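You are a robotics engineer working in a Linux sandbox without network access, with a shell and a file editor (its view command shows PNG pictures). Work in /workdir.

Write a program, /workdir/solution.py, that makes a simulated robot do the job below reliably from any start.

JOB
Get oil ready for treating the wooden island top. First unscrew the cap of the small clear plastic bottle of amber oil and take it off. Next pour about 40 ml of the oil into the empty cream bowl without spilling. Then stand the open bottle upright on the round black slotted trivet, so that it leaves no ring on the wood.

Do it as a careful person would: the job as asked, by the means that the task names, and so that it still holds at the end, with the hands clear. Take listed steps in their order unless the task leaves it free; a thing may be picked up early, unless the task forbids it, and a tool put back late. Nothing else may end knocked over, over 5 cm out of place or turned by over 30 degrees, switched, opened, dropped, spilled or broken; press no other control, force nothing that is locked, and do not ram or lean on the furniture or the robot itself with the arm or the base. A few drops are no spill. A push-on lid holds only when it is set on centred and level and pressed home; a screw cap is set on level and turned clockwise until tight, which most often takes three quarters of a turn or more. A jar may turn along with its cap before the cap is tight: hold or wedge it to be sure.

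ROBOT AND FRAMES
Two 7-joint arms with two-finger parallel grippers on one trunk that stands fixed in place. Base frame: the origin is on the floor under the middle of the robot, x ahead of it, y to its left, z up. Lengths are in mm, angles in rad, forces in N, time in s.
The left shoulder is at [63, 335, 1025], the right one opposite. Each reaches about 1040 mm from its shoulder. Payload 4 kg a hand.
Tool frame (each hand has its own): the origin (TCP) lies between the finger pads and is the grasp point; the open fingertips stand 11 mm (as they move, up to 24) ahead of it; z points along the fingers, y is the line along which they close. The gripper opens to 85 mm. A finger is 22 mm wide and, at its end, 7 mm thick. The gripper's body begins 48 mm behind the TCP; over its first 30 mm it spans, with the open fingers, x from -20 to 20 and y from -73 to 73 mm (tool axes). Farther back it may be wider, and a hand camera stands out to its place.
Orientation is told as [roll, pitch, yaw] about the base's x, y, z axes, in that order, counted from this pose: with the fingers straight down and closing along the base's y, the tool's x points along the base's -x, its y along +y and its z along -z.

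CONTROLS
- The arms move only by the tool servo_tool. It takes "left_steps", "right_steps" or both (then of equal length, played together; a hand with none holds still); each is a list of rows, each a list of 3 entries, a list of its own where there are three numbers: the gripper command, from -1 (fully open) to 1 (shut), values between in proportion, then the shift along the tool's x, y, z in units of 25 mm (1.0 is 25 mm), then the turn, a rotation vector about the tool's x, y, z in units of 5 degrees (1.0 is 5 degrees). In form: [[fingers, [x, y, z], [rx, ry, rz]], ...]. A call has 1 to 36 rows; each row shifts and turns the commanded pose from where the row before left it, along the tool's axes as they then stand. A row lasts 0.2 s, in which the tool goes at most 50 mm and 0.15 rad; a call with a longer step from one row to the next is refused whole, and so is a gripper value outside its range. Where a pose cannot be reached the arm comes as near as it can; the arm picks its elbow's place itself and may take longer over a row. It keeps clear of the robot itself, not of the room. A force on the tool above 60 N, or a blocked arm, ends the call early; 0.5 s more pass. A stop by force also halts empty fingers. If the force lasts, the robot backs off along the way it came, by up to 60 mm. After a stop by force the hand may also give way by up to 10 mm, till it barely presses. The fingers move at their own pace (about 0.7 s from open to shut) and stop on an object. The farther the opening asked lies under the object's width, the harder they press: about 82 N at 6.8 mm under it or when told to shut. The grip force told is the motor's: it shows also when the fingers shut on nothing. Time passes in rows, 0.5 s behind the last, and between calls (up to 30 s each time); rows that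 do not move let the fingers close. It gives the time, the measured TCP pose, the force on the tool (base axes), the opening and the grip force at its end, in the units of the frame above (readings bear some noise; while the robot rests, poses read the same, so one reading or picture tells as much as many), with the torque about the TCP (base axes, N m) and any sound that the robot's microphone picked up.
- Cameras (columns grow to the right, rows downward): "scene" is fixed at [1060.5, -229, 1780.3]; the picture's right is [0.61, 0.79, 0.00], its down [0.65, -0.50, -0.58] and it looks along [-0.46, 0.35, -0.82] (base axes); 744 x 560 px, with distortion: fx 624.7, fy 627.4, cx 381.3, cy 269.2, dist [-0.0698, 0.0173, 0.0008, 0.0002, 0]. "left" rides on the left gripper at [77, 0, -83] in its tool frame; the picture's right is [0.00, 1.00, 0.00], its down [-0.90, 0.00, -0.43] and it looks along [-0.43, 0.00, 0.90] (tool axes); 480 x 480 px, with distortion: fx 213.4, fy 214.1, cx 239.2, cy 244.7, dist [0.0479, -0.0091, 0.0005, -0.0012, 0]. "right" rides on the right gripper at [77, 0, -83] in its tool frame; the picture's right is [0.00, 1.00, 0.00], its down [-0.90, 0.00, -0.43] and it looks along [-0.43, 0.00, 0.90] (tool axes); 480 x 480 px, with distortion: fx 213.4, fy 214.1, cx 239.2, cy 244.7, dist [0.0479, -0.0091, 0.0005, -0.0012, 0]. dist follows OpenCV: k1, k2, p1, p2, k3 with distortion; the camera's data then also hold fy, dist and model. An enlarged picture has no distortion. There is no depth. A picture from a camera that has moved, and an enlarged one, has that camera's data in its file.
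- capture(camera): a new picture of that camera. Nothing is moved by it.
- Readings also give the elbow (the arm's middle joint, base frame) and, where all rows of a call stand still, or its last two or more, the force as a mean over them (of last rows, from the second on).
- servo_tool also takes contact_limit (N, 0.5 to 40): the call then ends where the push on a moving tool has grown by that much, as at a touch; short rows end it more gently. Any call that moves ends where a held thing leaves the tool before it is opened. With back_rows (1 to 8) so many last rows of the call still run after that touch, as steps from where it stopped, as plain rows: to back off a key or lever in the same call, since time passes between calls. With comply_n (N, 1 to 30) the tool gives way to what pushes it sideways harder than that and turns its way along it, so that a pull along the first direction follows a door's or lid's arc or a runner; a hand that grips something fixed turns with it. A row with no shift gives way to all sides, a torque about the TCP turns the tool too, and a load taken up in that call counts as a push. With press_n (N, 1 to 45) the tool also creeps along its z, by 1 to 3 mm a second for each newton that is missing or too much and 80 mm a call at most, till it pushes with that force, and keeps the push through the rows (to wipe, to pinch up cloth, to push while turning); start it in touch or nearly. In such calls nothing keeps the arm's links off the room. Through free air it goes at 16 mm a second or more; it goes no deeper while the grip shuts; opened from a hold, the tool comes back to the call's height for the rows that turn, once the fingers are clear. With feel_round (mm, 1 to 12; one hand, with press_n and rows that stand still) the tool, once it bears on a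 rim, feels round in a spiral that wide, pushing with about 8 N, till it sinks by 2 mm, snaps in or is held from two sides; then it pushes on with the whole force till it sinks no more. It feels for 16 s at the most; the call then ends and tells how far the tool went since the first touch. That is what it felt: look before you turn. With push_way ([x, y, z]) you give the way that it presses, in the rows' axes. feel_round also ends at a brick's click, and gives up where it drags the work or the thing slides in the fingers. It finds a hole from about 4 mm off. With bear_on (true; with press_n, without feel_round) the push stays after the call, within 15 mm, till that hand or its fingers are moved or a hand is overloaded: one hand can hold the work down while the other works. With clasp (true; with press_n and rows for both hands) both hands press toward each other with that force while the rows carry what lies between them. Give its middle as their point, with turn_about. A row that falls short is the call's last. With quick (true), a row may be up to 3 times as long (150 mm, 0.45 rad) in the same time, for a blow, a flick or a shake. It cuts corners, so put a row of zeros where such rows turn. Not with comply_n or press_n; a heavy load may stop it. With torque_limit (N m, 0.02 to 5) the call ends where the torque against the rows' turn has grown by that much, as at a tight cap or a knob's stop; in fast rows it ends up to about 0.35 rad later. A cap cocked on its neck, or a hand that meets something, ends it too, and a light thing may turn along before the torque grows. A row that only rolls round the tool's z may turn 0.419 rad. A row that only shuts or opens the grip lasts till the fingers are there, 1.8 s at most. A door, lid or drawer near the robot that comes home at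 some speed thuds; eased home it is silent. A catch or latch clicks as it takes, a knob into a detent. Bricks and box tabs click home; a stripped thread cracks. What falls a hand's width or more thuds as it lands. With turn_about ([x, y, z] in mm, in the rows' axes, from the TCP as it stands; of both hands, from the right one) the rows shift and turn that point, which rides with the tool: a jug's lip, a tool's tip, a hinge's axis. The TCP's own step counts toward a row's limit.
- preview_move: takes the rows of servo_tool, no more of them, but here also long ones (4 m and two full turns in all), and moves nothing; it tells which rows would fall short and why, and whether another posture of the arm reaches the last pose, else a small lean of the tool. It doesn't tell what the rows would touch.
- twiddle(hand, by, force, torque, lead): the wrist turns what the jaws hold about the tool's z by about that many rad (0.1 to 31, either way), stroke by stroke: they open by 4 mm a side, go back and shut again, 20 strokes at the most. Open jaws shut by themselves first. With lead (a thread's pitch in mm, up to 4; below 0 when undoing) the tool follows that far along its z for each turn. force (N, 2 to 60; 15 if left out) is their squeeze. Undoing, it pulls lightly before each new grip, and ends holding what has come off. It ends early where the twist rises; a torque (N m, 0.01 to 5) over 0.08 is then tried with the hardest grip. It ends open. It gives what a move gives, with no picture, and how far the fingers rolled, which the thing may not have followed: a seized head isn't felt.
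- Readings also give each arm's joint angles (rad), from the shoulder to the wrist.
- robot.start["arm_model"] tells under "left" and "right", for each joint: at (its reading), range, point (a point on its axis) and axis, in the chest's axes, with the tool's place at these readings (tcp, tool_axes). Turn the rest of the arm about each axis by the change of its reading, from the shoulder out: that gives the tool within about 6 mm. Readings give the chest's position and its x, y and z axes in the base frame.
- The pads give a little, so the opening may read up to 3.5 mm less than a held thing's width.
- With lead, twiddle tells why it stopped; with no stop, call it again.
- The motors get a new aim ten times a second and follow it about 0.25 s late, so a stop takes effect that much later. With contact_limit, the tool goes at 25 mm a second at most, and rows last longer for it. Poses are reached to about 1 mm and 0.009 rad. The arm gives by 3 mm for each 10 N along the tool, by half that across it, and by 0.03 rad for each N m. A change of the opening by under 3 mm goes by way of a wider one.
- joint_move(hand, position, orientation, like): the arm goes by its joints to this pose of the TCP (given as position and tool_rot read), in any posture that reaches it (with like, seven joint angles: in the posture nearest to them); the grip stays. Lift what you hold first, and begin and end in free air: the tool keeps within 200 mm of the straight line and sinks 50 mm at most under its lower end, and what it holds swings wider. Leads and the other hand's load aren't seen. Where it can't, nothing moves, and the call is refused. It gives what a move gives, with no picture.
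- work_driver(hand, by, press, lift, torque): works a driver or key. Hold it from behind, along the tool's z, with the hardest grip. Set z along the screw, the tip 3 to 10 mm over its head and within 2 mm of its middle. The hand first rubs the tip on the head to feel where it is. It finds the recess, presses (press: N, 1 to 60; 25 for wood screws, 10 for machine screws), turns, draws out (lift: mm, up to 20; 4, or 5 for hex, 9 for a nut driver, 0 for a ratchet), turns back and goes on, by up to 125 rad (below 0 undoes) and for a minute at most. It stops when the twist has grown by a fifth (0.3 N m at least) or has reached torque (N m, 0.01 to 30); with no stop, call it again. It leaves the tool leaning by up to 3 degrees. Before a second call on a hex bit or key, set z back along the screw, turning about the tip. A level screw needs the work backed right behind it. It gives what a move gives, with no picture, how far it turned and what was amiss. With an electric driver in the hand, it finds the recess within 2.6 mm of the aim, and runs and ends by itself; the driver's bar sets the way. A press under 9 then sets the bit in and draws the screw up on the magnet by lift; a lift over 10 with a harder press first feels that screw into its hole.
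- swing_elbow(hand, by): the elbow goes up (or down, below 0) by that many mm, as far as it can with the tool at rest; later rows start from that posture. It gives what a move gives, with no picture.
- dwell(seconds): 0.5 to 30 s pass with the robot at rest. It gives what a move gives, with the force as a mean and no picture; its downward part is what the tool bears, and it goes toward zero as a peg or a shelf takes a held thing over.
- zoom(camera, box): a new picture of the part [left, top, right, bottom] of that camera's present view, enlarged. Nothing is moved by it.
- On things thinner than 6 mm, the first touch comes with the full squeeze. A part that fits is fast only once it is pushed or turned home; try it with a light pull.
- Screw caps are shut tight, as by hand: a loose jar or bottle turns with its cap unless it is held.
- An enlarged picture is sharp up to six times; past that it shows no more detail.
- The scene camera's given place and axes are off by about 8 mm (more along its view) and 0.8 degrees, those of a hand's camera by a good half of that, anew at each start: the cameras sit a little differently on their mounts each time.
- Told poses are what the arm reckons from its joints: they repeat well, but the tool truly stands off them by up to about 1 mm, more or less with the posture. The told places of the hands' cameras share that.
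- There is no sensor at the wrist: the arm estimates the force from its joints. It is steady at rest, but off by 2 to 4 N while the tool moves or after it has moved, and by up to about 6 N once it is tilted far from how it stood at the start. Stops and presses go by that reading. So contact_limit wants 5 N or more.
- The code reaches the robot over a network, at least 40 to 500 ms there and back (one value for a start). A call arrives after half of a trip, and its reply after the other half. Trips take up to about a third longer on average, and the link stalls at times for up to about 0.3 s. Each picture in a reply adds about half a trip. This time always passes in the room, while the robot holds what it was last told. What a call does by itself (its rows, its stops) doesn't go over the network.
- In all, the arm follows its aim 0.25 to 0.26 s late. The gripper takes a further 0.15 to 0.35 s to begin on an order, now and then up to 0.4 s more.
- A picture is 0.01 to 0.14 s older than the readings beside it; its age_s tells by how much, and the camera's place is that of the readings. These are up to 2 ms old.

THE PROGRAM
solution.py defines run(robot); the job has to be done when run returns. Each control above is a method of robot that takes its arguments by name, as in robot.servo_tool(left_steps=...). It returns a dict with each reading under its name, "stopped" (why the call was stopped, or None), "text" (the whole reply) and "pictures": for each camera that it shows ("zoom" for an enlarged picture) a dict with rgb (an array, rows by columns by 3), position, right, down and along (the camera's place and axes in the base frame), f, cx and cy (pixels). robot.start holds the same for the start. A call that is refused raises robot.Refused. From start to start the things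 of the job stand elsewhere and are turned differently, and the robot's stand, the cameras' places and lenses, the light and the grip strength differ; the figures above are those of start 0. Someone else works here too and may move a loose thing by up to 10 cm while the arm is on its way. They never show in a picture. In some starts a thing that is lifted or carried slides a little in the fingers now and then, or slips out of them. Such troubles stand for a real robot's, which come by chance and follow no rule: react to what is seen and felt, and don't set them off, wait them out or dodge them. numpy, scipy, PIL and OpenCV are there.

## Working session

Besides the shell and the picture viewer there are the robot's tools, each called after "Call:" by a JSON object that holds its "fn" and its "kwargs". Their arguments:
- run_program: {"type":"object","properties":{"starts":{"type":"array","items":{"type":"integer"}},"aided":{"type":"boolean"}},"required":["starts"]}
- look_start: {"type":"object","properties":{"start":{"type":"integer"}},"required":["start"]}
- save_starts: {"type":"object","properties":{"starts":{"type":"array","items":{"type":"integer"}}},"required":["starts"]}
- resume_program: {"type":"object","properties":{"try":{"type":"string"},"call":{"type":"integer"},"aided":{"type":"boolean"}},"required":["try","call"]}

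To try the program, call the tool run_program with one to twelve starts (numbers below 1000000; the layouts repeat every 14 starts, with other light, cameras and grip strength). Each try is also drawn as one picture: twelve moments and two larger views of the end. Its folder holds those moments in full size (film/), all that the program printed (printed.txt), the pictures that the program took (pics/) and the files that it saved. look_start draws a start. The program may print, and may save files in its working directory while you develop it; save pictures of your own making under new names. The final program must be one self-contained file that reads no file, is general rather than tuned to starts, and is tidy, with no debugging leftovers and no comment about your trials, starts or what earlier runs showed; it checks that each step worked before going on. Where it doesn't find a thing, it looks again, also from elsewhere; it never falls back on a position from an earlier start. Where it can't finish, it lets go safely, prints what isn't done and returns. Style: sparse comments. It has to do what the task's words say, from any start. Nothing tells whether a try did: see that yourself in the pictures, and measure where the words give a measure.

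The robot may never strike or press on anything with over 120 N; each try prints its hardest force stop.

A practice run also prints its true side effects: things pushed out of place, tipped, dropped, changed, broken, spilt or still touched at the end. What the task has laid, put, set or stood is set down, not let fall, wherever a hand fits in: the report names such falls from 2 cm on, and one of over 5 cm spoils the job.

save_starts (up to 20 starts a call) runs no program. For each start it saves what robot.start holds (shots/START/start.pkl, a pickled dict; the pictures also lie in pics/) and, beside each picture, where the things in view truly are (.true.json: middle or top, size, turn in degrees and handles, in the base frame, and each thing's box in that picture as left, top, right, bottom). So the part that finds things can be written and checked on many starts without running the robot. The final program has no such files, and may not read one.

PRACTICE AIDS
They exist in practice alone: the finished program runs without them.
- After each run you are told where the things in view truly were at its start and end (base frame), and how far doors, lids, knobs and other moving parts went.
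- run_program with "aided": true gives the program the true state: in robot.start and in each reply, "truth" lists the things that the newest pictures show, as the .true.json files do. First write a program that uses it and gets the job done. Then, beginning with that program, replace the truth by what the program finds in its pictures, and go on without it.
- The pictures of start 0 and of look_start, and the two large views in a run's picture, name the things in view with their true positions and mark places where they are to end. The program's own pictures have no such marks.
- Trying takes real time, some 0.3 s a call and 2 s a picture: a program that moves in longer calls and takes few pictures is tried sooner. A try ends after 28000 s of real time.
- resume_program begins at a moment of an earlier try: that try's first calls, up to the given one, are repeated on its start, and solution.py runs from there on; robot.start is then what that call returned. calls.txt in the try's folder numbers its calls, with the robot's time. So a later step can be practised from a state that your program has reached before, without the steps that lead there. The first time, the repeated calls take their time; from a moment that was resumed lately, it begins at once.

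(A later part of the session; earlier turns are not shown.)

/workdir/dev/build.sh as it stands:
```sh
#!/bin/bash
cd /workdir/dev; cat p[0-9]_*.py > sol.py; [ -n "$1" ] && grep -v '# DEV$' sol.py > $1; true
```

View /tmp/ends051.png

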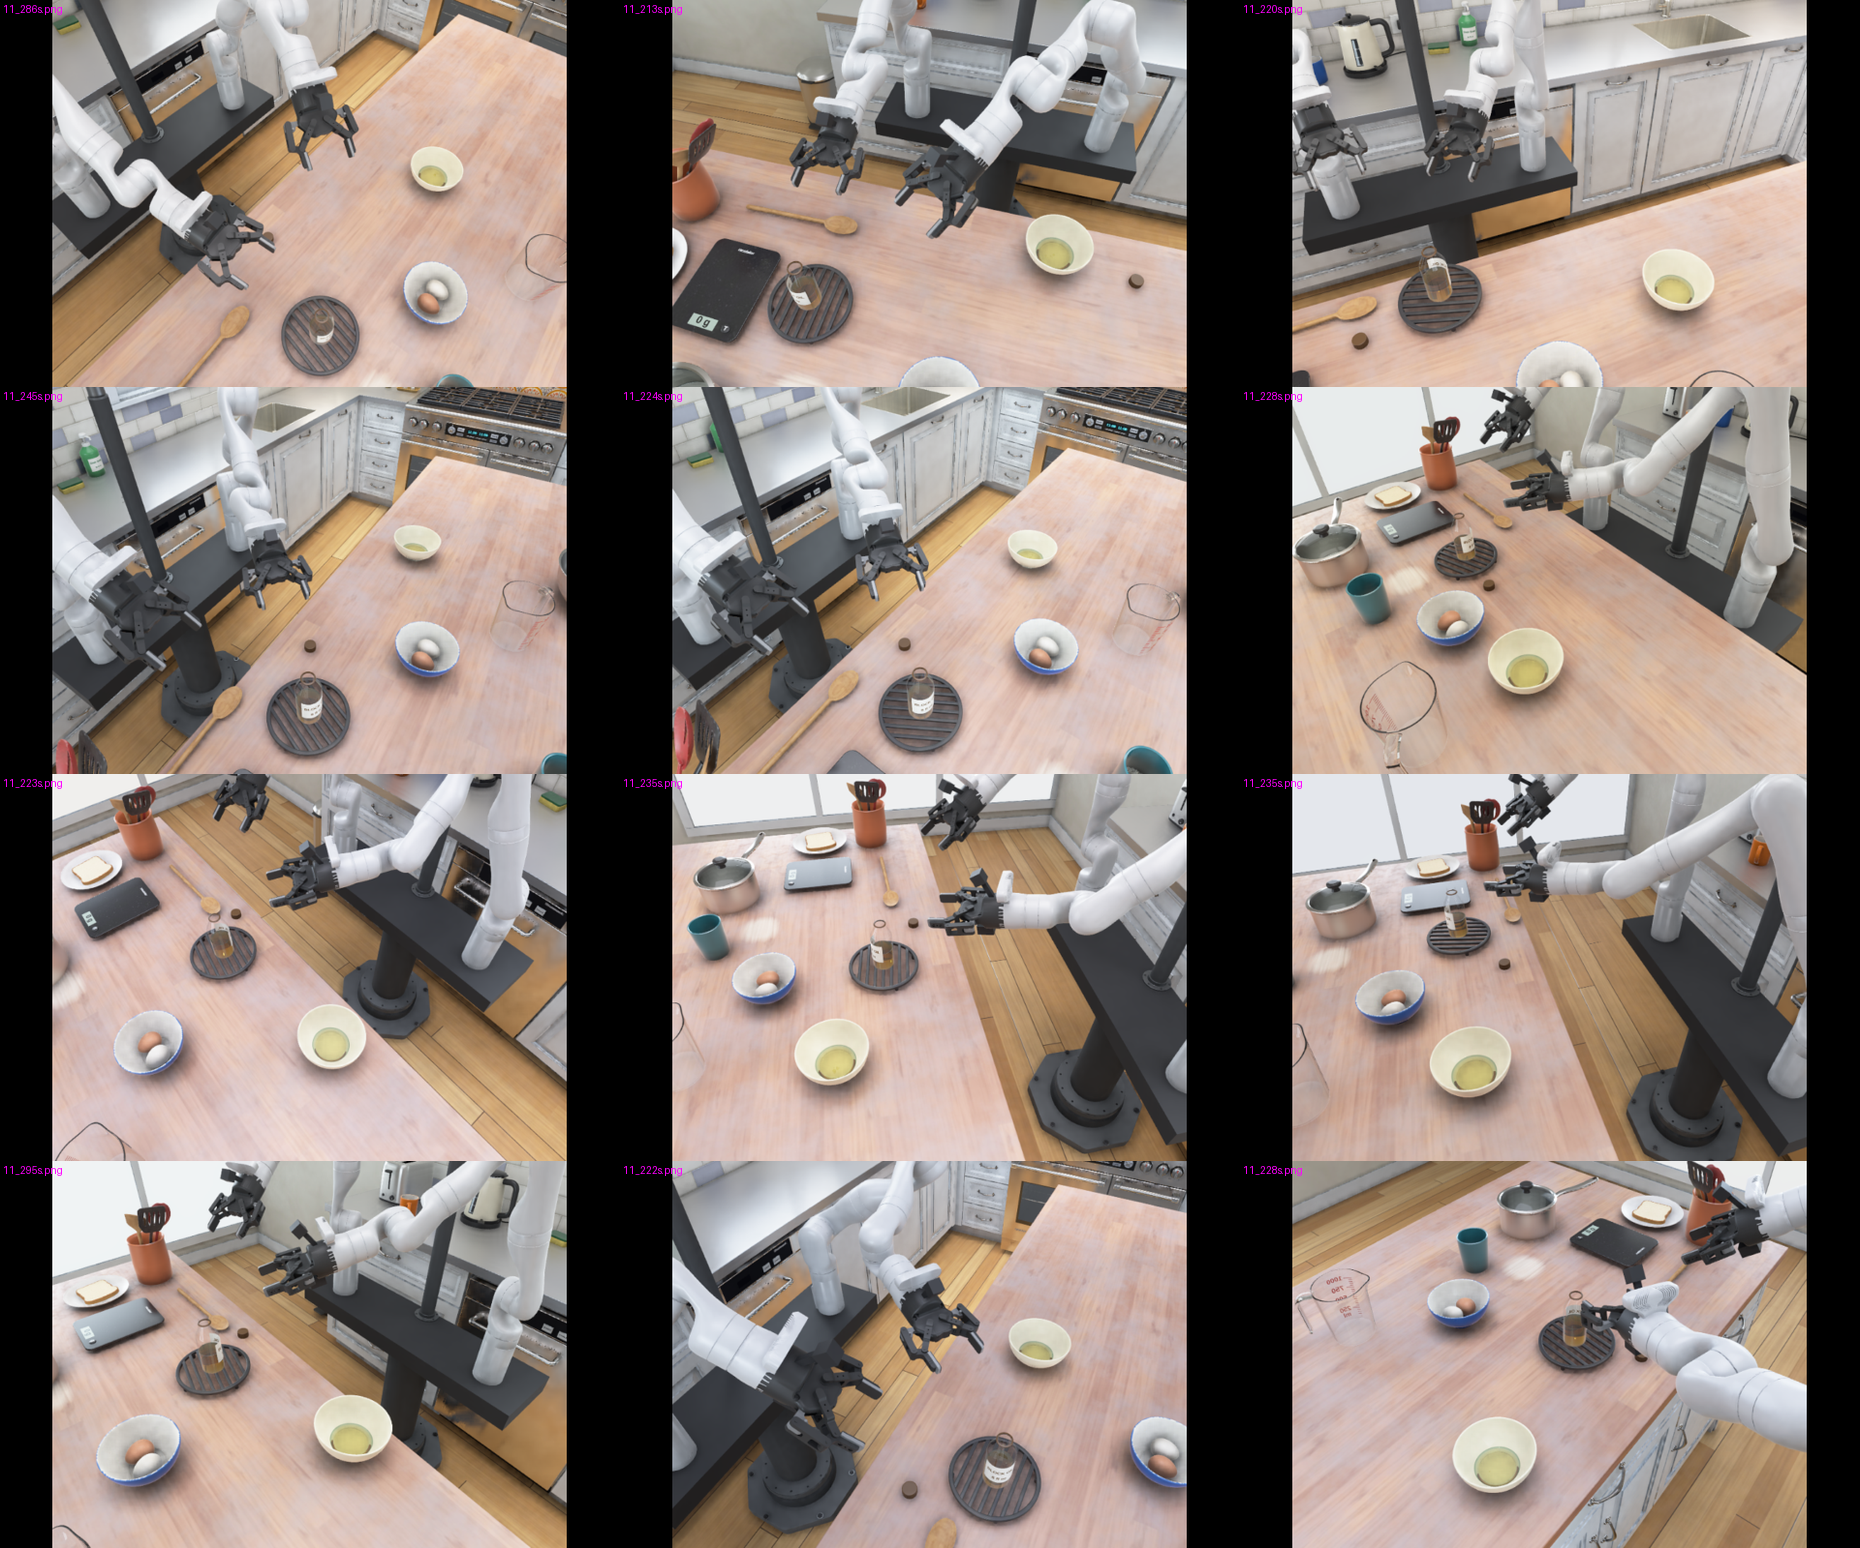

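View /workdir/runs/051_start172/film.png

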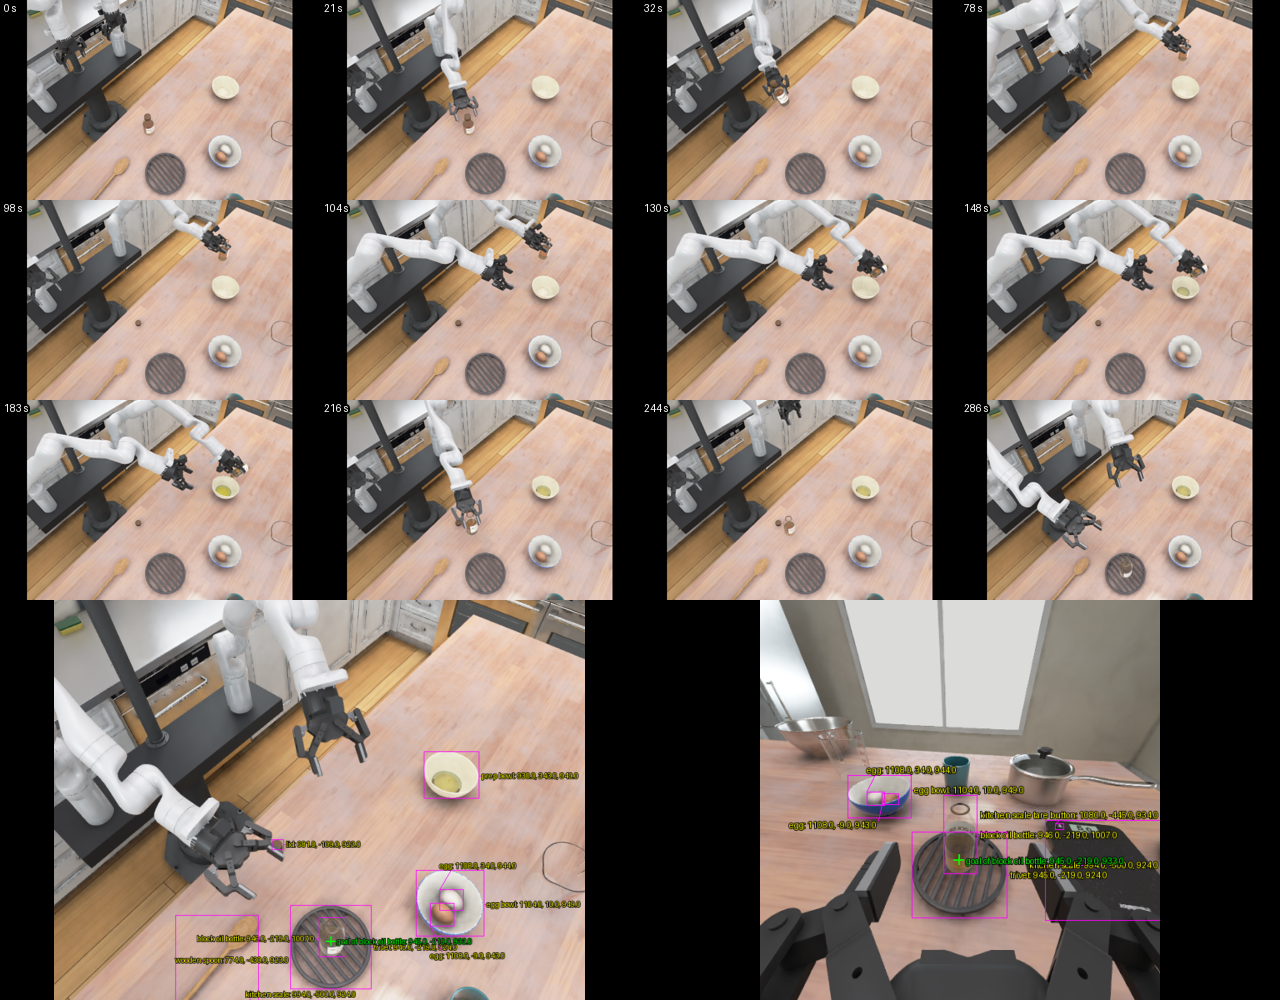

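View /workdir/runs/051_start181/film.png

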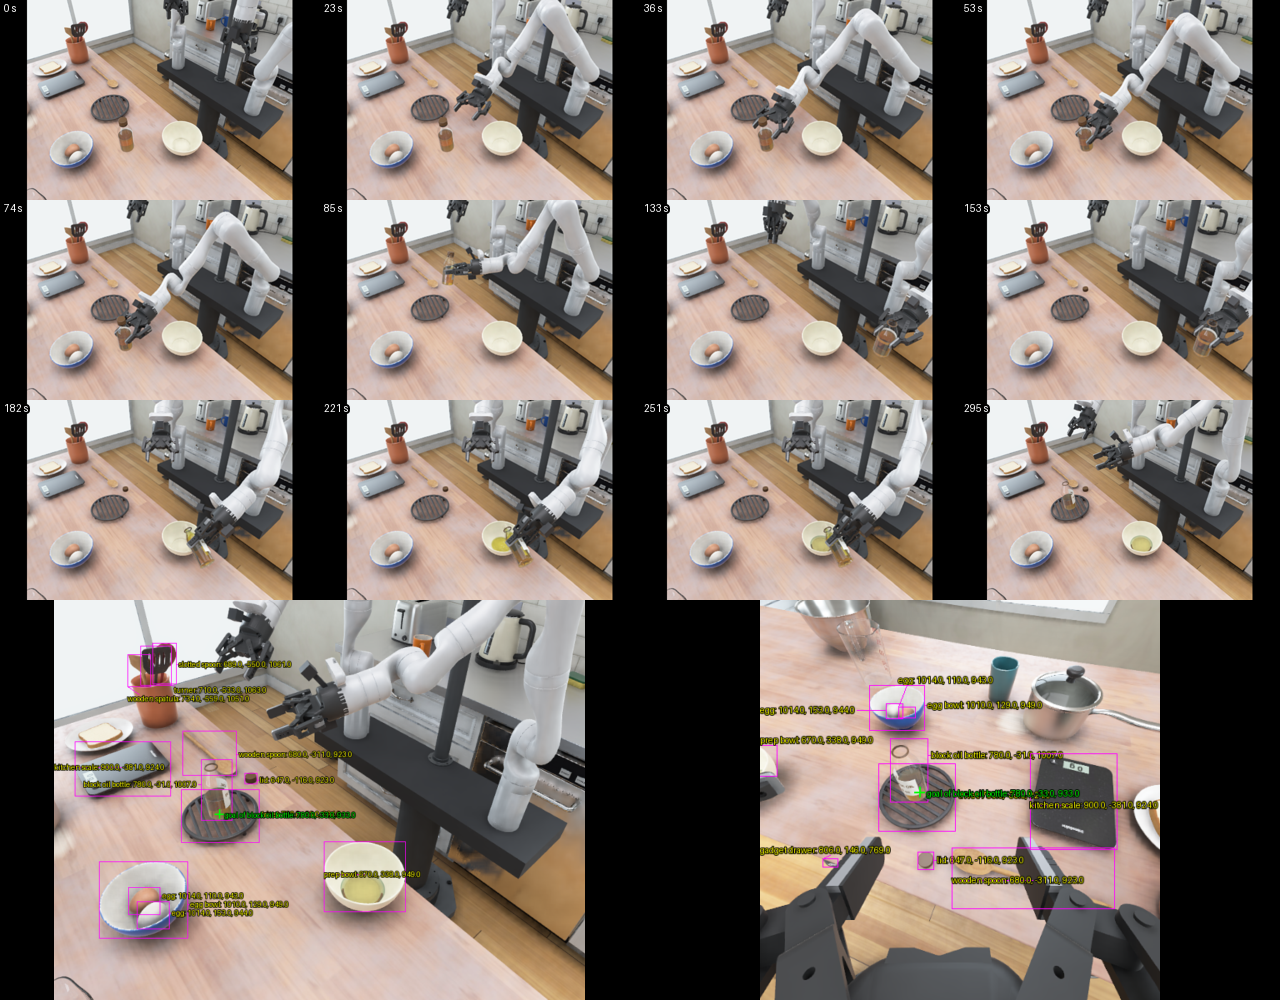

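```bash
cd /workdir && sed -n 440,820p solution.py
```

```text
    millilitres = max(25.7 + 0.796e-3 * (radius ** 3 - 39.8 ** 3), 1.0)
    return millilitres if share > 0.35 else None, tint > 0.33 + 0.02 * (radius - 35)


# ---------------------------------------------------------------- arms

class Arm:
    def __init__(self, robot, readings, side):
        self.robot, self.readings, self.side = robot, readings, side
        self.sign = 1 if side == "left" else -1
        model = robot.start["arm_model"][side]
        self.shoulder = np.array(robot.start["chest position"]) + model["point"][1]
        self.roll_sense = np.sign(np.dot(model["axis"][6], model["tool_axes"][2]))
        self.opening = 85.0
        self.camera_error = np.zeros(3)
        self.calibrated = self.calibrate(robot.start["pictures"][side])

    @property
    def tcp(self):
        return np.array(self.readings[self.side + "_position"], float)

    @property
    def axes(self):
        return Rotation.from_euler("xyz", self.readings[self.side + "_tool_rot"]).as_matrix() @ FINGERS_DOWN

    @property
    def width(self):
        return self.readings[self.side + "_width"]

    def radial(self, point):
        return bearing(point - self.shoulder)

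    def stretch(self, point, axes):
        return np.linalg.norm(point - WRIST_TO_TCP * axes[:, 2] - self.shoulder)

    def call(self, control, **arguments):
        reply = getattr(self.robot, control)(**arguments)
        self.readings.update(reply)
        return reply["stopped"]

    def rows(self, poses):
        point, axes, rows = self.tcp, self.axes, []
        for next_point, next_axes in poses:
            rows.append([1 - self.opening / 42.5, (axes.T @ (next_point - point) / 25).tolist(),
                         (turn_between(axes, next_axes) / (5 * DEG)).tolist()])
            point, axes = next_point, next_axes
        return rows

    def play(self, poses, **options):
        """Run through the poses; returns why the arm stopped early, if it did."""
        rows = self.rows(poses)
        for first in range(0, len(rows), 36):
            stopped = self.call("servo_tool", **{self.side + "_steps": rows[first:first + 36]}, **options)
            if stopped and "left the tool" in stopped:
                raise Slipped(self)
            if stopped:
                return stopped
        return None

    def line(self, point, axes=None, step=30.0, turn_step=0.11):
        start, first = self.tcp, self.axes
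        swing = np.zeros(3) if axes is None else turn_between(first, axes)
        count = math.ceil(max(np.linalg.norm(point - start) / step, np.linalg.norm(swing) / turn_step, 1))
        return [(start + (point - start) * part, first @ Rotation.from_rotvec(swing * part).as_matrix())
                for part in np.arange(1, count + 1) / count]

    def follow(self, poses):
        stopped = self.play(poses)
        point, axes = poses[-1]
        if stopped:
            raise Trouble(f"the {self.side} arm was stopped: {stopped}")
        if np.linalg.norm(point - self.tcp) > 12 or np.linalg.norm(turn_between(self.axes, axes)) > 0.08:
            raise Trouble(f"the {self.side} arm fell short of {point.round()}")

    def move(self, point, axes=None, **pace):
        self.follow(self.line(point, axes, **pace))

    def feel(self, point, axes=None, limit=6):
        """Move slowly toward the point; True if something stopped the hand or held it back."""
        way = unit(point - self.tcp)
        stopped = self.play(self.line(point, axes, step=3.5), contact_limit=limit)
        return stopped is not None or (point - self.tcp) @ way > 4

    def fingers(self, opening):
        self.opening = opening
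        self.play([(self.tcp, self.axes)])

    def let_go(self, back=90):
        self.fingers(85)
        self.move(self.tcp - back * self.axes[:, 2], step=15)

    def unwind(self, leeway=0.0):
        """Roll the last joint till it is within the leeway of the middle of its range."""
        joint = self.readings[self.side + "_joint angles"][6]
        if abs(joint) > leeway:
            angle = self.roll_sense * (math.copysign(leeway, joint) - joint)
            count = math.ceil(abs(angle) / 0.25) + 1
            self.follow([(self.tcp, self.axes @ turn(UP, angle * k / count)) for k in range(1, count + 1)])

    def hover(self, x, outward, height, inward_degrees, dip_degrees):
        """Go to a pose on the arm's own side."""
        self.unwind(1.5)
        self.move(np.array([x, self.sign * outward, WORKTOP + height]),
                  facing(-self.sign * inward_degrees * DEG, dip_degrees * DEG))

    def park(self):
        self.hover(430, 335, 280, 0, 60)

    def line_up(self, thing):
        """Point at the thing in line with the arm; passing there keeps wrist and shoulder from flipping over."""
        radial, distance = self.radial(thing), max(apart(thing, self.shoulder) - 130, 580)
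        self.move(at_height(self.shoulder + distance * level(radial), 215), facing(radial, GRIP_DIP))

    def retire(self):
        self.line_up(self.shoulder + [580, 0, 0])
        self.park()

    def calibrate(self, picture):
        error = camera_error(View(picture), self.tcp, self.axes)
        if error is not None:
            self.camera_error = error
        self.whole_view, self.whole_view_pose = self.view_of(picture), (self.tcp, self.axes)
        return error is not None

    def view_of(self, picture):
        return View(picture, self.axes @ self.camera_error)

    def picture(self):
        return self.robot.capture(camera=self.side)["pictures"][self.side]

    def look(self):
        return self.view_of(self.picture())

    def look_closely(self, point, radius):
        """An enlarged picture of a ball of that radius round the point."""
        view, (tcp, axes) = self.whole_view, self.whole_view_pose
        point = tcp + axes @ self.axes.T @ (point - self.tcp)
        middle = np.clip(view.project(point), 40, 440)
        half = np.clip(abs(view.project(point + radius * view.axes[:2]) - middle).max(), 40, 240)
        corner = np.clip(middle - half, 0, 480 - 2 * half)
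        box = [int(v) for v in (*corner, *(corner + 2 * half))]
        return self.view_of(self.robot.zoom(camera=self.side, box=box)["pictures"]["zoom"])

    def watch(self, thing, other, elsewhere=False):
        """Look steeply down at the thing, aside from the other arm's way to it."""
        options = []
        for steep, distance, aside in itertools.product((58, 53, 48, 43), (400, 450, 520, 600), range(30, 91, 10)):
            away = level(other.radial(thing) + math.pi - self.sign * aside * DEG)
            eye = thing + distance * (away * math.cos(steep * DEG) + UP * math.sin(steep * DEG))
            heading = bearing(-away) + np.clip(wrapped(self.radial(eye) - bearing(-away)), -0.4, 0.4)
            axes = facing(heading, (steep - 22) * DEG)
            point = eye - axes @ CAMERA_ON_TOOL
            stretch, gap = self.stretch(point, axes), abs(np.cross(point - thing, level(other.radial(thing)))[2])
            excesses = [stretch - WRIST_REACH + 20, 340 - stretch, 200 - gap, -point[1] - CLEAR_TO_THE_RIGHT,
                        90 - np.linalg.norm(point - self.tcp) if elsewhere else 0]
            cost = (np.maximum(excesses, 0).sum() + 0.03 * distance - 0.8 * steep
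                    + 10 * abs(wrapped(heading - self.radial(point))))
            options.append((cost, point, axes))
        self.move(*min(options, key=lambda option: option[0])[1:])


# ---------------------------------------------------------------- the job

class Job:
    def __init__(self, robot):
        self.robot = robot
        readings = dict(robot.start)
        self.arms = [Arm(robot, readings, side) for side in ("left", "right")]
        self.holder, self.helper = self.arms
        self.bottle = self.bowl = self.trivet = None
        self.other_bowls = []
        self.neck = cap_outline
        self.ring, self.dip = None, GRIP_DIP  # how the bottle sits in the holder's fingers
        self.has_cap = False
        self.poured = 0.0

    # ---- finding things

    def scene(self):
        return View(self.robot.capture(camera="scene")["pictures"]["scene"])

    def views(self, arms):
        """Pictures of the worktop from the scene camera and from ever new places of the free hands."""
        for pose in OVERVIEWS:
            yield self.scene()
            for arm in arms:
                arm.hover(*pose)
                yield arm.look()

    def search(self, finder, name, first_view, arms):
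        for view in itertools.chain([first_view], self.views(arms)):
            found = finder(view)
            if found is not None:
                return found
        raise Trouble(f"the {name} was not found")

    def note_bowl(self, view):
        bowl = find_bowl(view)
        if bowl is not None and apart(bowl, self.bowl) < 150:
            self.bowl = bowl

    def survey(self):
        for arm in self.arms:
            arm.unwind()
            if not arm.calibrated:
                arm.park()
                arm.calibrate(arm.picture())
        scene = View(self.robot.start["pictures"]["scene"])
        self.bottle = self.search(find_bottle, "bottle", scene, self.arms)
        self.bowl = self.search(find_bowl, "cream bowl", scene, self.arms)
        self.trivet = self.search(find_trivet, "trivet", scene, self.arms)

        def spare_reach(arm):
            return min(965 - apart(self.bowl, arm.shoulder), 1045 - apart(self.trivet, arm.shoulder),
                       1010 - apart(self.bottle, arm.shoulder))

        self.helper, self.holder = sorted(self.arms, key=spare_reach)
        self.other_bowls = [bowl for bowl in find_any_bowls(scene) if apart(bowl, self.bowl) > 100]
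        self.note_bowl(self.holder.whole_view)
        self.helper.park()

    # ---- the bottle in the hand

    def on_bottle(self, height):
        """The point of the held bottle's axis at that height, in the tool's frame."""
        return self.ring + (height - RING_HEIGHT) * facing(0, self.dip)[2]

    def bottle_point(self, height):
        return self.holder.tcp + self.holder.axes @ self.on_bottle(height)

    def bottle_axis(self):
        return self.holder.axes @ facing(0, self.dip)[2]

    def upright(self, foot, heading):
        axes = facing(heading, self.dip)
        return foot - axes @ self.on_bottle(0), axes

    def slide(self):
        return -self.on_bottle(GRIP_HEIGHT) @ facing(0, self.dip)[2]

    def check_hold(self, *outlines):
        """Measure how the bottle sits in the fingers now; False if its neck isn't seen clearly."""
        arm = self.holder
        if arm.width < GRIP_WIDTH + 1:
            raise Slipped(arm)
        for radius in (45, 60):
            view = arm.look_closely(self.bottle_point(RING_HEIGHT - 5), radius)
            fits = [fit_held_neck(view, outline, arm.tcp, arm.axes, self.ring, self.dip)
                    for outline in outlines or [self.neck]]
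            ring, dip, share = max(fits, key=lambda fit: fit[2])
            if share > 0.5:
                self.ring, self.dip = ring, dip
                return True
        return False

    def carry(self, point, axes=None):
        self.holder.move(point, axes, step=20, turn_step=0.07)
        return self.check_hold()

    def lower_onto(self, spot, heading):
        """Lower the bottle till it stands on the spot; False if nothing bears it there."""
        arm = self.holder
        if self.bottle_point(0)[2] > spot[2] + 15:
            arm.move(*self.upright(spot + 15 * UP, heading), step=15)
        for _ in range(3):
            touched = arm.feel(*self.upright(spot - 13 * UP, heading))
            if self.bottle_point(0)[2] < spot[2] + 6:
                return touched
            self.check_hold()
        return False

    def release(self):
        self.ring = None
        self.holder.let_go()

    # ---- taking the bottle

    def approach_heading(self, so_far=None):
        """The heading from which the open hand reaches the bottle with most room."""
        arm, grip = self.holder, at_height(self.bottle, GRIP_HEIGHT)

        def cost(heading):
            axes, way = facing(heading, GRIP_DIP), level(heading)
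            toward_chest = arm.sign * (heading - arm.radial(grip))
            total = max(75 * toward_chest, -25 * toward_chest) - 20 * (heading == so_far)
            total += 2 * max(arm.stretch(grip, axes) - WRIST_REACH + 10, 0)
            total += max(290 - arm.stretch(grip - 115 * axes[:, 2], axes), 0)
            for bowl in (self.bowl, *self.other_bowls):
                for back, room in ((0, 140), (60, 165), (120, 165), (200, 165), (280, 140)):
                    total += max(room - apart(bowl, grip - back * way), 0)
            return total

        headings = list(arm.radial(grip) + np.arange(-85, 86, 5) * DEG)
        return min(headings if so_far is None else headings + [so_far], key=cost)

    def face_bottle(self):
        """Hover behind the bottle till it is seen where it was expected; returns the hand's heading."""
        arm, heading = self.holder, self.approach_heading()
        for _ in range(4):
            arm.move(at_height(arm.tcp, max(arm.tcp[2] - WORKTOP, 215)))
            if arm.axes[2, 2] < -0.5 or abs(heading - bearing(arm.axes[:, 2])) > 40 * DEG:
                arm.line_up(self.bottle)
            arm.move(at_height(self.bottle, 215) - 130 * level(heading), facing(heading, 18 * DEG))
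            view, expected, faced = arm.look(), self.bottle, heading
            self.note_bowl(view)
            if self.neck is cap_outline:
                self.bottle = self.search(lambda v: find_bottle(v, self.bottle), "bottle", view, [self.helper])
            else:
                self.sight_neck(48)
            if self.helper.tcp[0] > 450:
                self.helper.park()
            heading = self.approach_heading(faced)
            if apart(expected, self.bottle) < 50 and abs(heading - faced) < 12 * DEG:
                break
        return heading

    def sight_neck(self, reach):
        """Update the bottle's place from a close look at its neck; False if it isn't there."""
        view = self.holder.look_closely(at_height(self.bottle, 138), 25 + reach)
        foot, share = fit_neck(view, self.neck, at_height(self.bottle, 0), reach)
        if share > 0.4 and abs(foot[2] - WORKTOP) < 8:
            self.bottle = foot
            return True
        return False

    def close_in(self, heading):
        """Put the open fingers round the bottle, looking again at each stage."""
        arm, axes = self.holder, facing(heading, GRIP_DIP)
        if not self.sight_neck(18):
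            return False
        for back in (120, 48, 0):
            if arm.play(arm.line(at_height(self.bottle, GRIP_HEIGHT) - back * axes[:, 2], axes, step=18)):
                return False
            if not self.sight_neck(12):
                return False
        if apart(self.bottle, arm.tcp) > 3:
            arm.move(at_height(self.bottle, GRIP_HEIGHT), axes, step=6)
        return True

    def lift(self):
        """Grip the bottle and raise it; False if it didn't come along properly."""
        arm = self.holder
        arm.fingers(GRIP_WIDTH)
        if not GRIP_WIDTH + 2 < arm.width < 2 * BOTTLE_RADIUS + 3 or not self.sight_neck(6):
            return False
        self.ring, self.dip = (self.bottle + RING_HEIGHT * UP - arm.tcp) @ arm.axes, GRIP_DIP
        for rise in (30, CARRY_HEIGHT - 30):
            arm.move(arm.tcp + rise * UP, step=12)
            if not self.check_hold() or self.slide() > MOST_SLIDE:
                self.put_back()
                return False
        return True

    def put_back(self):
        if self.bottle_point(0)[2] > WORKTOP + 4:
            spot, heading = at_height(self.bottle, 0), bearing(self.holder.axes[:, 2])
            if apart(spot, self.bottle_point(0)) > 30:
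                heading = self.approach_heading()
                self.carry(*self.upright(spot + CARRY_HEIGHT * UP, heading))
            self.lower_onto(spot, heading)

    def take_bottle(self):
        for _ in range(6):
            if self.close_in(self.face_bottle()) and self.lift():
                return
            self.back_off()
        raise Trouble("the bottle could not be taken")

    def back_off(self):
        self.ring = None
        self.holder.let_go(max(120 - apart(self.holder.tcp, self.bottle), 1))

    def regrip(self):
        self.put_back()
        self.back_off()
        self.take_bottle()

    def pass_back(self):
        """Stand the bottle on its place and leave it to the other hand."""
        self.put_back()
        self.release()
```

```bash
cd /workdir && sed -n 820,1210p solution.py
```

```text
        self.release()
        self.holder.move(at_height(self.holder.tcp, 230))
        self.holder.retire()
        self.holder, self.helper = self.helper, self.holder

    def holding(self, step):
        """Do a step with the bottle in hand; where it slips out, take it again and start the step anew."""
        for attempt in range(5):
            try:
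                if self.ring is None:
                    if attempt and self.neck is cap_outline:
                        self.stand_up_if_fallen()
                    self.take_bottle()
                return step()
            except Slipped as slip:
                print(f"Starting the step anew: {slip}.")
                if slip.arm is self.helper:
                    self.has_cap = False
                    continue
            self.bottle = at_height(self.holder.tcp, 0)
            self.back_off()
            self.helper.park()
        raise Trouble("the bottle keeps slipping out")

    # ---- a fallen bottle

    def stand_up_if_fallen(self):
        self.holder.move(at_height(self.holder.tcp, 215))
        if self.sight_neck(48):
            return
        ahead = self.bottle + 50 * level(bearing(self.holder.axes[:, 2]))
        self.holder.line_up(self.bottle)
        self.helper.watch(ahead, self.holder)
        fallen = find_fallen_bottle([arm.look_closely(ahead, 220) for arm in self.arms], self.bottle)
        self.helper.park()
        if fallen is not None:
            self.stand_up(*fallen)

    def stand_up(self, foot, heading):
        """Pick the lying bottle up by its foot; the other hand takes it over and stands it where it lay."""
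        arm, steep, shallow = self.holder, facing(heading, FALLEN_DIP), facing(heading, GRIP_DIP)
        if abs(wrapped(heading - arm.radial(foot))) > 70 * DEG:
            raise Trouble("the bottle has fallen over and can't be reached from its foot")
        self.bottle = foot + FALLEN_GRIP * level(heading)
        grip = at_height(self.bottle, BOTTLE_RADIUS + 3)
        arm.move(grip + 130 * UP - 50 * level(heading), shallow)
        arm.move(grip - 70 * steep[:, 2] + 15 * UP, steep, step=20)
        if not arm.feel(grip, limit=10):
            arm.fingers(GRIP_WIDTH)
        if not GRIP_WIDTH + 2 < arm.width < 2 * BOTTLE_RADIUS + 3:
            raise Slipped(arm)
        arm.move(grip + 130 * UP, shallow, step=12)
        if self.hand_over():
            self.carry(*self.upright(at_height(self.bottle, CARRY_HEIGHT), self.approach_heading()))
            self.pass_back()
        else:
            arm.move(grip + 130 * UP, shallow)
            arm.feel(grip, steep)
            self.release()
            raise Trouble("the fallen bottle could not be passed to the other hand")

    def hand_over(self):
        giver, taker, height = self.holder, self.helper, GRIP_HEIGHT + 10
        giver.move(np.array([720.0, 0.0, WORKTOP + 200]), facing(-giver.sign * 40 * DEG, -10 * DEG), step=20)
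        axis = giver.axes @ facing(0, FALLEN_DIP)[0]
        axes = turn_onto(UP, axis) @ facing(giver.sign * 50 * DEG, GRIP_DIP)
        grip = giver.tcp + (height - FALLEN_GRIP) * axis
        taker.line_up(grip)
        taker.move(grip - 120 * axes[:, 2], axes)
        if not taker.play(taker.line(grip, axes, step=12)):
            taker.fingers(GRIP_WIDTH)
        taken = GRIP_WIDTH + 2 < taker.width < 2 * BOTTLE_RADIUS + 6
        if taken:
            self.holder, self.helper = taker, giver
            self.ring, self.dip = (RING_HEIGHT - height) * facing(0, GRIP_DIP)[2], GRIP_DIP
        self.helper.let_go()
        self.helper.retire()
        return taken

    # ---- the cap

    def present_bottle(self):
        """Hold the bottle between the arms, leaning toward the helper."""
        holder, helper = self.holder, self.helper
        place = np.array([650.0, -40.0 * holder.sign, WORKTOP + CARRY_HEIGHT + GRIP_HEIGHT])
        axes = turn(level(helper.radial(place) - math.pi / 2), 18 * DEG) @ facing(holder.radial(place), self.dip)
        self.carry(place - axes @ self.on_bottle(GRIP_HEIGHT), axes)

    def unscrew(self):
        """Turn the cap off; where it stays on the neck, try a light pull before turning it further."""
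        helper = self.helper
        for turning in (True, False) * 3:
            top, axis = self.bottle_point(CAP_TOP), self.bottle_axis()
            axes = turn_onto(UP, axis) @ facing(helper.radial(top), 90 * DEG)
            helper.move(top + 48 * axis, axes)
            helper.opening = 48
            helper.move(top + 9 * axis, axes, step=10)
            if turning:
                helper.call("twiddle", hand=helper.side, by=-12, force=40, torque=2.0, lead=-3)
                helper.opening = helper.width - CAP_SQUEEZE
            else:
                helper.fingers(2 * CAP_RADIUS - CAP_SQUEEZE - 0.5)
            self.has_cap = self.draw_cap(axis)
            if not self.has_cap:
                helper.fingers(48)
                helper.move(top + 54 * axis, step=10)
            self.check_hold(cap_outline, ring_outline)
            if self.has_cap or not self.cap_is_on():
                self.neck = ring_outline
                return
            helper.unwind()
        raise Trouble("the cap doesn't come off")

    def draw_cap(self, axis):
        """Draw the cap off the neck; False unless it comes along freely."""
        helper = self.helper
        if abs(helper.width - 2 * CAP_RADIUS) > 2.5:
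            return False
        try:
            return not helper.feel(helper.tcp + 45 * axis, limit=12) and helper.width > helper.opening + 1
        except Slipped:
            return False

    def cap_is_on(self):
        ring = self.bottle_point(RING_HEIGHT)
        return shows_cap(self.holder.look_closely(ring, 45), ring, self.bottle_axis())

    def free_spots(self, view, other_hand, least=0.93):
        """Bare spots of the worktop within the helper's reach, those with most room first."""
        wood, reach = view.wood(), distance_map(self.helper.shoulder)
        bare = np.minimum(seen_mean(view, wood, 0, 0, 48, 1), seen_mean(view, wood, RIM_HEIGHT, 0, 40, 1))
        allowed = ((reach > 450) & (reach < 660) & (GRID[..., 1] > -CLEAR_TO_THE_RIGHT)
                   & (distance_map(self.bottle) > 70) & (distance_map(self.bowl) > 180)
                   & (distance_map(self.trivet) > TRIVET_RADIUS + 30))
        for part in (0.5, 0.75, 1.0):
            allowed &= distance_map(self.holder.shoulder + part * (other_hand - self.holder.shoulder)) > 230
        return peaks(allowed * (bare + 0.1 * seen_mean(view, wood, 0, 50, 110)), least, 80)[:2]

    def look_down(self, outward=250):
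        self.helper.hover(600, outward, 275, 0, 60)
        return self.helper.look()

    def further_spots(self):
        """Spots for the cap, from ever new views and with ever less room round them."""
        for least in (0.93, 0.8):
            for outward in (120, 250, 340):
                yield from self.free_spots(self.look_down(outward), self.holder.tcp, least)
            self.helper.park()
            yield from self.free_spots(self.scene(), self.holder.tcp, least)

    def put_cap_down(self, spots=()):
        arm = self.helper
        arm.unwind(2.3)
        for spot in itertools.chain(spots, self.further_spots()):
            axes, leaning = (turn_onto(arm.axes[:, 2], facing(arm.radial(spot), dip * DEG)[:, 2]) @ arm.axes
                             for dip in (90, 75))
            arm.move(spot + 135 * UP, leaning, step=22)
            arm.move(spot + 45 * UP, axes, step=20)
            touched = arm.feel(spot + 16 * UP, axes)
            if touched and arm.tcp[2] > WORKTOP + 33:
                touched = arm.feel(spot + 16 * UP, axes)
            if touched and arm.tcp[2] <= WORKTOP + 33:
                arm.fingers(55)
                self.has_cap = False
            arm.move(spot + 45 * UP, axes)
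            arm.move(spot + 135 * UP, leaning)
            if not self.has_cap:
                return
        raise Trouble("there is no free spot for the cap")

    def aside(self):
        """The holder's pose while it leaves room for the cap to be set down."""
        (x, y, z), axes = self.pouring(0)
        return np.array([x, self.holder.sign * max(self.holder.sign * y, 280), z]), axes

    def open_bottle(self):
        spots = []
        if self.neck is cap_outline:
            self.present_bottle()
            if self.slide() > MOST_SLIDE:
                self.regrip()
                self.present_bottle()
            spots = self.free_spots(self.look_down(), self.aside()[0])
            spots.sort(key=lambda spot: apart(spot, self.holder.tcp))
            self.unscrew()
        self.carry(*self.aside())
        if self.has_cap:
            self.put_cap_down(spots)
        else:
            print("The cap is off, but it fell instead of being set down.")
        self.helper.opening = 85
        self.helper.park()

    # ---- pouring

    def pouring(self, tilt):
        """The holder's pose at that tilt: beside the bowl when upright, the lip over its middle from 50 degrees on."""
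        arm = self.holder
        distance = apart(self.bowl, arm.shoulder)
        near, far = ramp(distance, 680, 500), ramp(distance, 930, 1000)
        way = level(-arm.sign * (60 + 18 * far) * DEG)
        axes = turn(np.cross(UP, way), tilt * DEG) @ facing(0, self.dip)
        spin = turn(UP, arm.radial(self.bowl) + arm.sign * (0.08 - 0.5 * near) - bearing(axes[:, 2]))
        lip_on_tool = self.on_bottle(BOTTLE_HEIGHT) + LIP_RADIUS * facing(0, self.dip).T @ way
        height = max(125, 100 + 148 * math.cos(tilt * DEG) + 16 * math.sin(tilt * DEG) - 0.7 * max(tilt - 55, 0))
        lip = at_height(self.bowl, height + 10 * far) - spin @ way * (15 + 180 * ramp(tilt, 50, 0))
        return lip - spin @ axes @ lip_on_tool, spin @ axes

    def tilt(self):
        return math.acos(np.clip(self.bottle_axis()[2], -1, 1)) / DEG

    def tilt_to(self, tilt, step):
        tilts = np.linspace(self.tilt(), tilt, math.ceil(abs(tilt - self.tilt()) / step) + 2)[1:]
        self.holder.follow([self.pouring(t) for t in tilts])

    def locate(self, finder, fitter, name, place):
        """Watch a round thing with the helper's camera and measure where it stands."""
        for attempt in range(4):
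            self.helper.watch(place, self.holder, elsewhere=attempt > 1)
            expected, watching = place, self.helper.tcp
            place = self.search(finder, name, self.helper.look_closely(place + 30 * UP, 215), [self.helper])
            if apart(place, expected) < 60 and apart(self.helper.tcp, watching) < 1:
                foot = self.sight(fitter, place)[1]
                if foot is not None:
                    return foot
        raise Trouble(f"the {name} can't be seen clearly")

    def sight(self, fitter, place):
        """A close view of a round thing, and its foot (None if it is no longer there)."""
        view = self.helper.look_closely(place + 30 * UP, 115)
        foot, share = fitter(view, at_height(place, 0))
        return view, foot if share > 0.45 and abs(foot[2] - WORKTOP) < 12 else None

    def settled_pool(self):
        """What the bowl holds once the oil has stopped running; None if the bowl is gone."""
        readings = []
        while len(readings) < 10:
            self.holder.call("dwell", seconds=4)
            view, bowl = self.sight(fit_bowl, self.bowl)
            if bowl is None:
                return None
            poured, running = read_pool(view, bowl)
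            readings.append(poured)
            steady = len(readings) > 2 and None not in readings[-2:] and abs(poured - readings[-2]) < 0.6
            if poured == 0 or steady and (poured < 10 or not running):
                break
        return next((poured for poured in reversed(readings) if poured is not None), None)

    def tipped_further(self):
        """Whether the bottle has swivelled in the fingers so that it pours more steeply than it should."""
        ring, dip, tilt = self.ring, self.dip, self.tilt()
        if self.check_hold() and self.tilt() > tilt + 2:
            return True
        self.ring, self.dip = ring, dip
        return False

    def dose(self):
        """Tilt step by step, letting the flow die down after each; False if the pool is lost from sight."""
        while self.poured < WANTED_ML - CLOSE_ENOUGH_ML:
            tilt = self.tilt() + np.clip((WANTED_ML - self.poured) / ML_PER_DEGREE, 0.35, 2.2)
            if tilt > STEEPEST_TILT:
                raise Trouble("too little oil shows in the bowl")
            self.tilt_to(tilt, 0.7)
            if self.tipped_further():
                self.tilt_to(tilt - 2, 3)
            poured = self.settled_pool()
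            if poured is None:
                return False
            self.poured = poured
        return True

    def right_bottle(self):
        if self.tilt() > DRY_TILT:
            self.tilt_to(70, 3)
            self.holder.call("dwell", seconds=2)
        self.tilt_to(0, 3)

    def pour(self):
        if self.slide() > MOST_SLIDE + 7:
            self.regrip()
        self.holder.move(*self.pouring(0), step=20)
        for _ in range(3):
            self.bowl = self.locate(find_bowl, fit_bowl, "cream bowl", self.bowl)
            self.carry(*self.pouring(0))
            self.tilt_to(DRY_TILT - 6, 3)
            self.check_hold()
            bowl = self.sight(fit_bowl, self.bowl)[1]
            if bowl is not None:
                self.bowl = bowl
                self.tilt_to(DRY_TILT, 1.5)
            done = bowl is not None and self.dose()
            self.right_bottle()
            if done:
                return
        raise Trouble("the oil in the bowl can't be measured")

    # ---- the trivet

    def overreach(self, arm):
        """How far short of the trivet's middle that arm would have to stand the bottle."""
        above = at_height(self.trivet, TRIVET_HEIGHT + 40)
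        return max(arm.stretch(*self.upright(above, arm.radial(above))) - WRIST_REACH + 2, 0)

    def change_hands(self):
        """Where no arm reaches both bowl and trivet, pass the bottle on by way of its first place."""
        if self.overreach(self.helper) > MOST_OFF_MIDDLE:
            raise Trouble("the trivet is out of reach")
        self.helper.park()
        self.pass_back()
        self.take_bottle()

    def trivet_stayed(self):
        trivet = self.sight(fit_trivet, self.trivet)[1]
        return trivet is not None and apart(trivet, self.trivet) < 10

    def stand_on_trivet(self):
        self.helper.park()
        for _ in range(5):
            holder = self.holder
            heading, distance = holder.radial(self.trivet), np.clip(apart(self.trivet, holder.shoulder) - 190, 620, 900)
            self.carry(*self.upright(at_height(holder.shoulder + distance * level(heading), CARRY_HEIGHT), heading))
            self.trivet = self.locate(find_trivet, fit_trivet, "trivet", self.trivet)
            if self.overreach(holder) > MOST_OFF_MIDDLE:
                self.change_hands()
                continue
            heading = holder.radial(self.trivet)
            spot = at_height(self.trivet, TRIVET_HEIGHT) - self.overreach(holder) * level(heading)
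            self.carry(*self.upright(spot + 40 * UP, heading))
            if self.trivet_stayed() and self.lower_onto(spot, heading) and self.trivet_stayed():
                break
            holder.move(*self.upright(spot + 40 * UP, heading), step=15)
        else:
            raise Trouble("the bottle could not be lowered onto the trivet")
        self.release()
        foot, share = fit_neck(holder.look_closely(spot + RING_HEIGHT * UP, 45), ring_outline, spot, 18)
        holder.move(holder.tcp + 120 * UP - 60 * level(heading))
        if share < 0.4 or abs(foot[2] - spot[2]) > 8:
            raise Trouble("the bottle isn't seen standing on the trivet")

    # ---- giving up

    def free_helper(self):
        arm = self.helper
        if self.has_cap:
            self.put_cap_down()
        arm.fingers(85)
        arm.move(at_height(arm.tcp, max(arm.tcp[2] - WORKTOP + 50, 215)))
        arm.park()

    def free_holder(self):
        if self.ring is None:
            return
        if self.holder.width > GRIP_WIDTH + 1:
            if self.tilt() > 30:
                self.right_bottle()
            if self.neck is ring_outline:
                with contextlib.suppress(Trouble):
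                    self.stand_on_trivet()
            if self.ring is None:
                return
            self.put_back()
        self.release()


def run(robot):
    job = Job(robot)
    steps = [("find the bottle, bowl and trivet", job.survey),
             ("take the cap off", lambda: job.holding(job.open_bottle)),
             ("pour the oil", lambda: job.holding(job.pour)),
             ("stand the bottle on the trivet", lambda: job.holding(job.stand_on_trivet))]
    try:
        while steps:
            steps[0][1]()
            steps.pop(0)
    except (Trouble, robot.Refused) as trouble:
        print(f"Stopped: {trouble}. Not done: {'; '.join(name for name, _ in steps)}.")
        for let_go in (job.free_helper, job.free_holder):
            try:
                let_go()
            except (Trouble, robot.Refused) as further:
                print(f"While letting go: {further}.")
    else:
        print(f"Done: the cap is off, {job.poured:.0f} ml are in the bowl and the bottle stands on the trivet.")
```

```bash
cd /workdir; sed -n 1,75p solution.py; for n in 102 116 130 144 158 172 110 124 138 152 166 180; do for d in runs/*_start$n; do echo "$d $(tail -1 $d/calls.txt)"; done; done; grep -n "# DEV" dev/p*.py | cut -c1-200; cat dev/try.sh dev/show.sh
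```

```text
"""Unscrew the oil bottle, pour about 40 ml into the cream bowl and stand the bottle on the trivet.

One hand holds the bottle from the side. The other unscrews the cap, sets it down and then
watches the pool in the bowl, whose radius tells how much has been poured.
Lengths are in mm and angles in rad, in the base frame; heights count from the worktop.
"""
import contextlib
import itertools
import math

import cv2
import numpy as np
from scipy.ndimage import gaussian_filter1d
from scipy.spatial.transform import Rotation

DEG = math.pi / 180
UP = np.array([0.0, 0.0, 1.0])
FINGERS_DOWN = np.diag([-1.0, 1.0, -1.0])

WORKTOP = 915.0
BOTTLE_RADIUS, BOTTLE_HEIGHT, LIP_RADIUS = 27.0, 148.0, 11.0
CAP_RADIUS, CAP_TOP, RING_HEIGHT = 14.8, 151.0, 131.3
RIM_RADIUS, RIM_HEIGHT = 75.4, 67.0
TRIVET_RADIUS, TRIVET_HEIGHT = 90.0, 18.0

WANTED_ML, CLOSE_ENOUGH_ML, ML_PER_DEGREE = 40.0, 3.0, 10.0
DRY_TILT, STEEPEST_TILT = 76.0, 100.0  # degrees
GRIP_HEIGHT, GRIP_DIP, GRIP_WIDTH, MOST_SLIDE = 66.0, 12 * DEG, 47.0, 15.0
FALLEN_GRIP, FALLEN_DIP, CAP_SQUEEZE = 28.0, 35 * DEG, 3.6
CARRY_HEIGHT, CLEAR_TO_THE_RIGHT, MOST_OFF_MIDDLE = 95.0, 380.0, 58.0
WRIST_TO_TCP, WRIST_REACH = 309.5, 720.0
CAMERA_ON_TOOL = np.array([77.0, 0.0, -83.0])
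OVERVIEWS = [(520, 335, 300, 10, 35), (560, 220, 340, 25, 40), (640, 330, 340, 40, 35)]  # as in Arm.hover


class Trouble(Exception):
    """A step didn't work."""


class Slipped(Trouble):
    def __init__(self, arm):
        super().__init__(f"the {arm.side} hand lost what it held")
        self.arm = arm


# ---------------------------------------------------------------- geometry

def unit(v):
    v = np.asarray(v, float)
    return v / np.linalg.norm(v, axis=-1, keepdims=True)


def level(heading):
    return np.array([math.cos(heading), math.sin(heading), 0.0])


def bearing(v):
    return math.atan2(v[1], v[0])


def apart(a, b):
    return math.hypot(a[0] - b[0], a[1] - b[1])


def wrapped(angle):
    return (angle + math.pi) % (2 * math.pi) - math.pi


def at_height(p, height):
    return np.array([p[0], p[1], WORKTOP + height])


def turn(axis, angle):
    return Rotation.from_rotvec(unit(axis) * angle).as_matrix()

runs/019_start102 138 292.6 s servo_tool
runs/020_start116 107 254.2 s servo_tool
runs/020_start130 116 279.7 s servo_tool
runs/020_start144 110 233.1 s servo_tool
runs/038_start158 106 267.3 s servo_tool
runs/051_start172 139 286.1 s servo_tool
runs/019_start110 141 250.8 s servo_tool
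runs/021_start124 108 218.3 s servo_tool
runs/022_start138 108 266.3 s servo_tool
runs/038_start152 111 220.3 s servo_tool
runs/047_start166 155 287.3 s servo_tool
runs/051_start180 105 235.3 s servo_tool
dev/p1_vision.py:157:    print('  fallen', max(found, key=lambda f: f[0], default=None))  # DEV
dev/p2_fit.py:195:    print('   pool r %.2f (%.2f) share %.2f tint %.2f' % (radius, outermost, share, tint))  # DEV
dev/p4_job.py:59:        print('holder', self.holder.side, self.bottle, self.bowl, self.trivet, [a.camera_error for a in self.arms])  # DEV
dev/p4_job.py:93:            print('  hold', ring, '%.1f' % (dip / DEG), ['%.2f' % f[2] for f in fits], arm.width)  # DEV
dev/p4_job.py:110:            print('  down', touched, self.bottle_point(0) - spot)  # DEV
dev/p4_job.py:154:            print('  lookout', self.bottle, '%.0f %.0f' % (heading / DEG, arm.radial(self.bottle) / DEG), self.bowl)  # DEV
dev/p4_job.py:166:        print('  cap', foot, '%.2f' % share)  # DEV
dev/p4_job.py:326:                print('  twiddle', helper.readings['stopped'], helper.width, helper.readings['strokes'])  # DEV
dev/p4_job.py:389:            print('  cap spot', spot, touched, arm.tcp)  # DEV
dev/p4_job.py:450:            print('  found', name, place)  # DEV
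dev/p4_job.py:461:        print('  ', fitter.__name__, foot, '%.2f' % share)  # DEV
dev/p4_job.py:473:            print('  tilt %.2f' % self.tilt(), poured, running, self.holder.readings['time'])  # DEV
dev/p4_job.py:496:                print('  TIPPED', self.tilt(), tilt)  # DEV
dev/p4_job.py:525:            print('  POURED', self.poured, read_pool(*self.sight(fit_bowl, self.bowl)))  # DEV
dev/p4_job.py:569:        print('  standing', foot - spot, '%.2f' % share)  # DEV
#!/bin/bash
cd /workdir/dev; ./build.sh; cat sol.py dev_tail.py > ../solution.py; python3 -m pyflakes ../solution.py 2>/dev/null; python3 -c "import ast;ast.parse(open('../solution.py').read())"
#!/bin/bash
# show.sh run_folder : compact out.txt
grep -v "fit_bowl\|  pool\|truth" /workdir/runs/$1/out.txt | cut -c1-130 | sed 's/array//g; s/np.float64//; s/  */ /g' | awk '/ tilt /{printf "%s:%.1f%s ",($2==l?"":$2),$3,substr($4,1,1);l=$2;t=1;next} {if(t)print "";t=0;print}'
```

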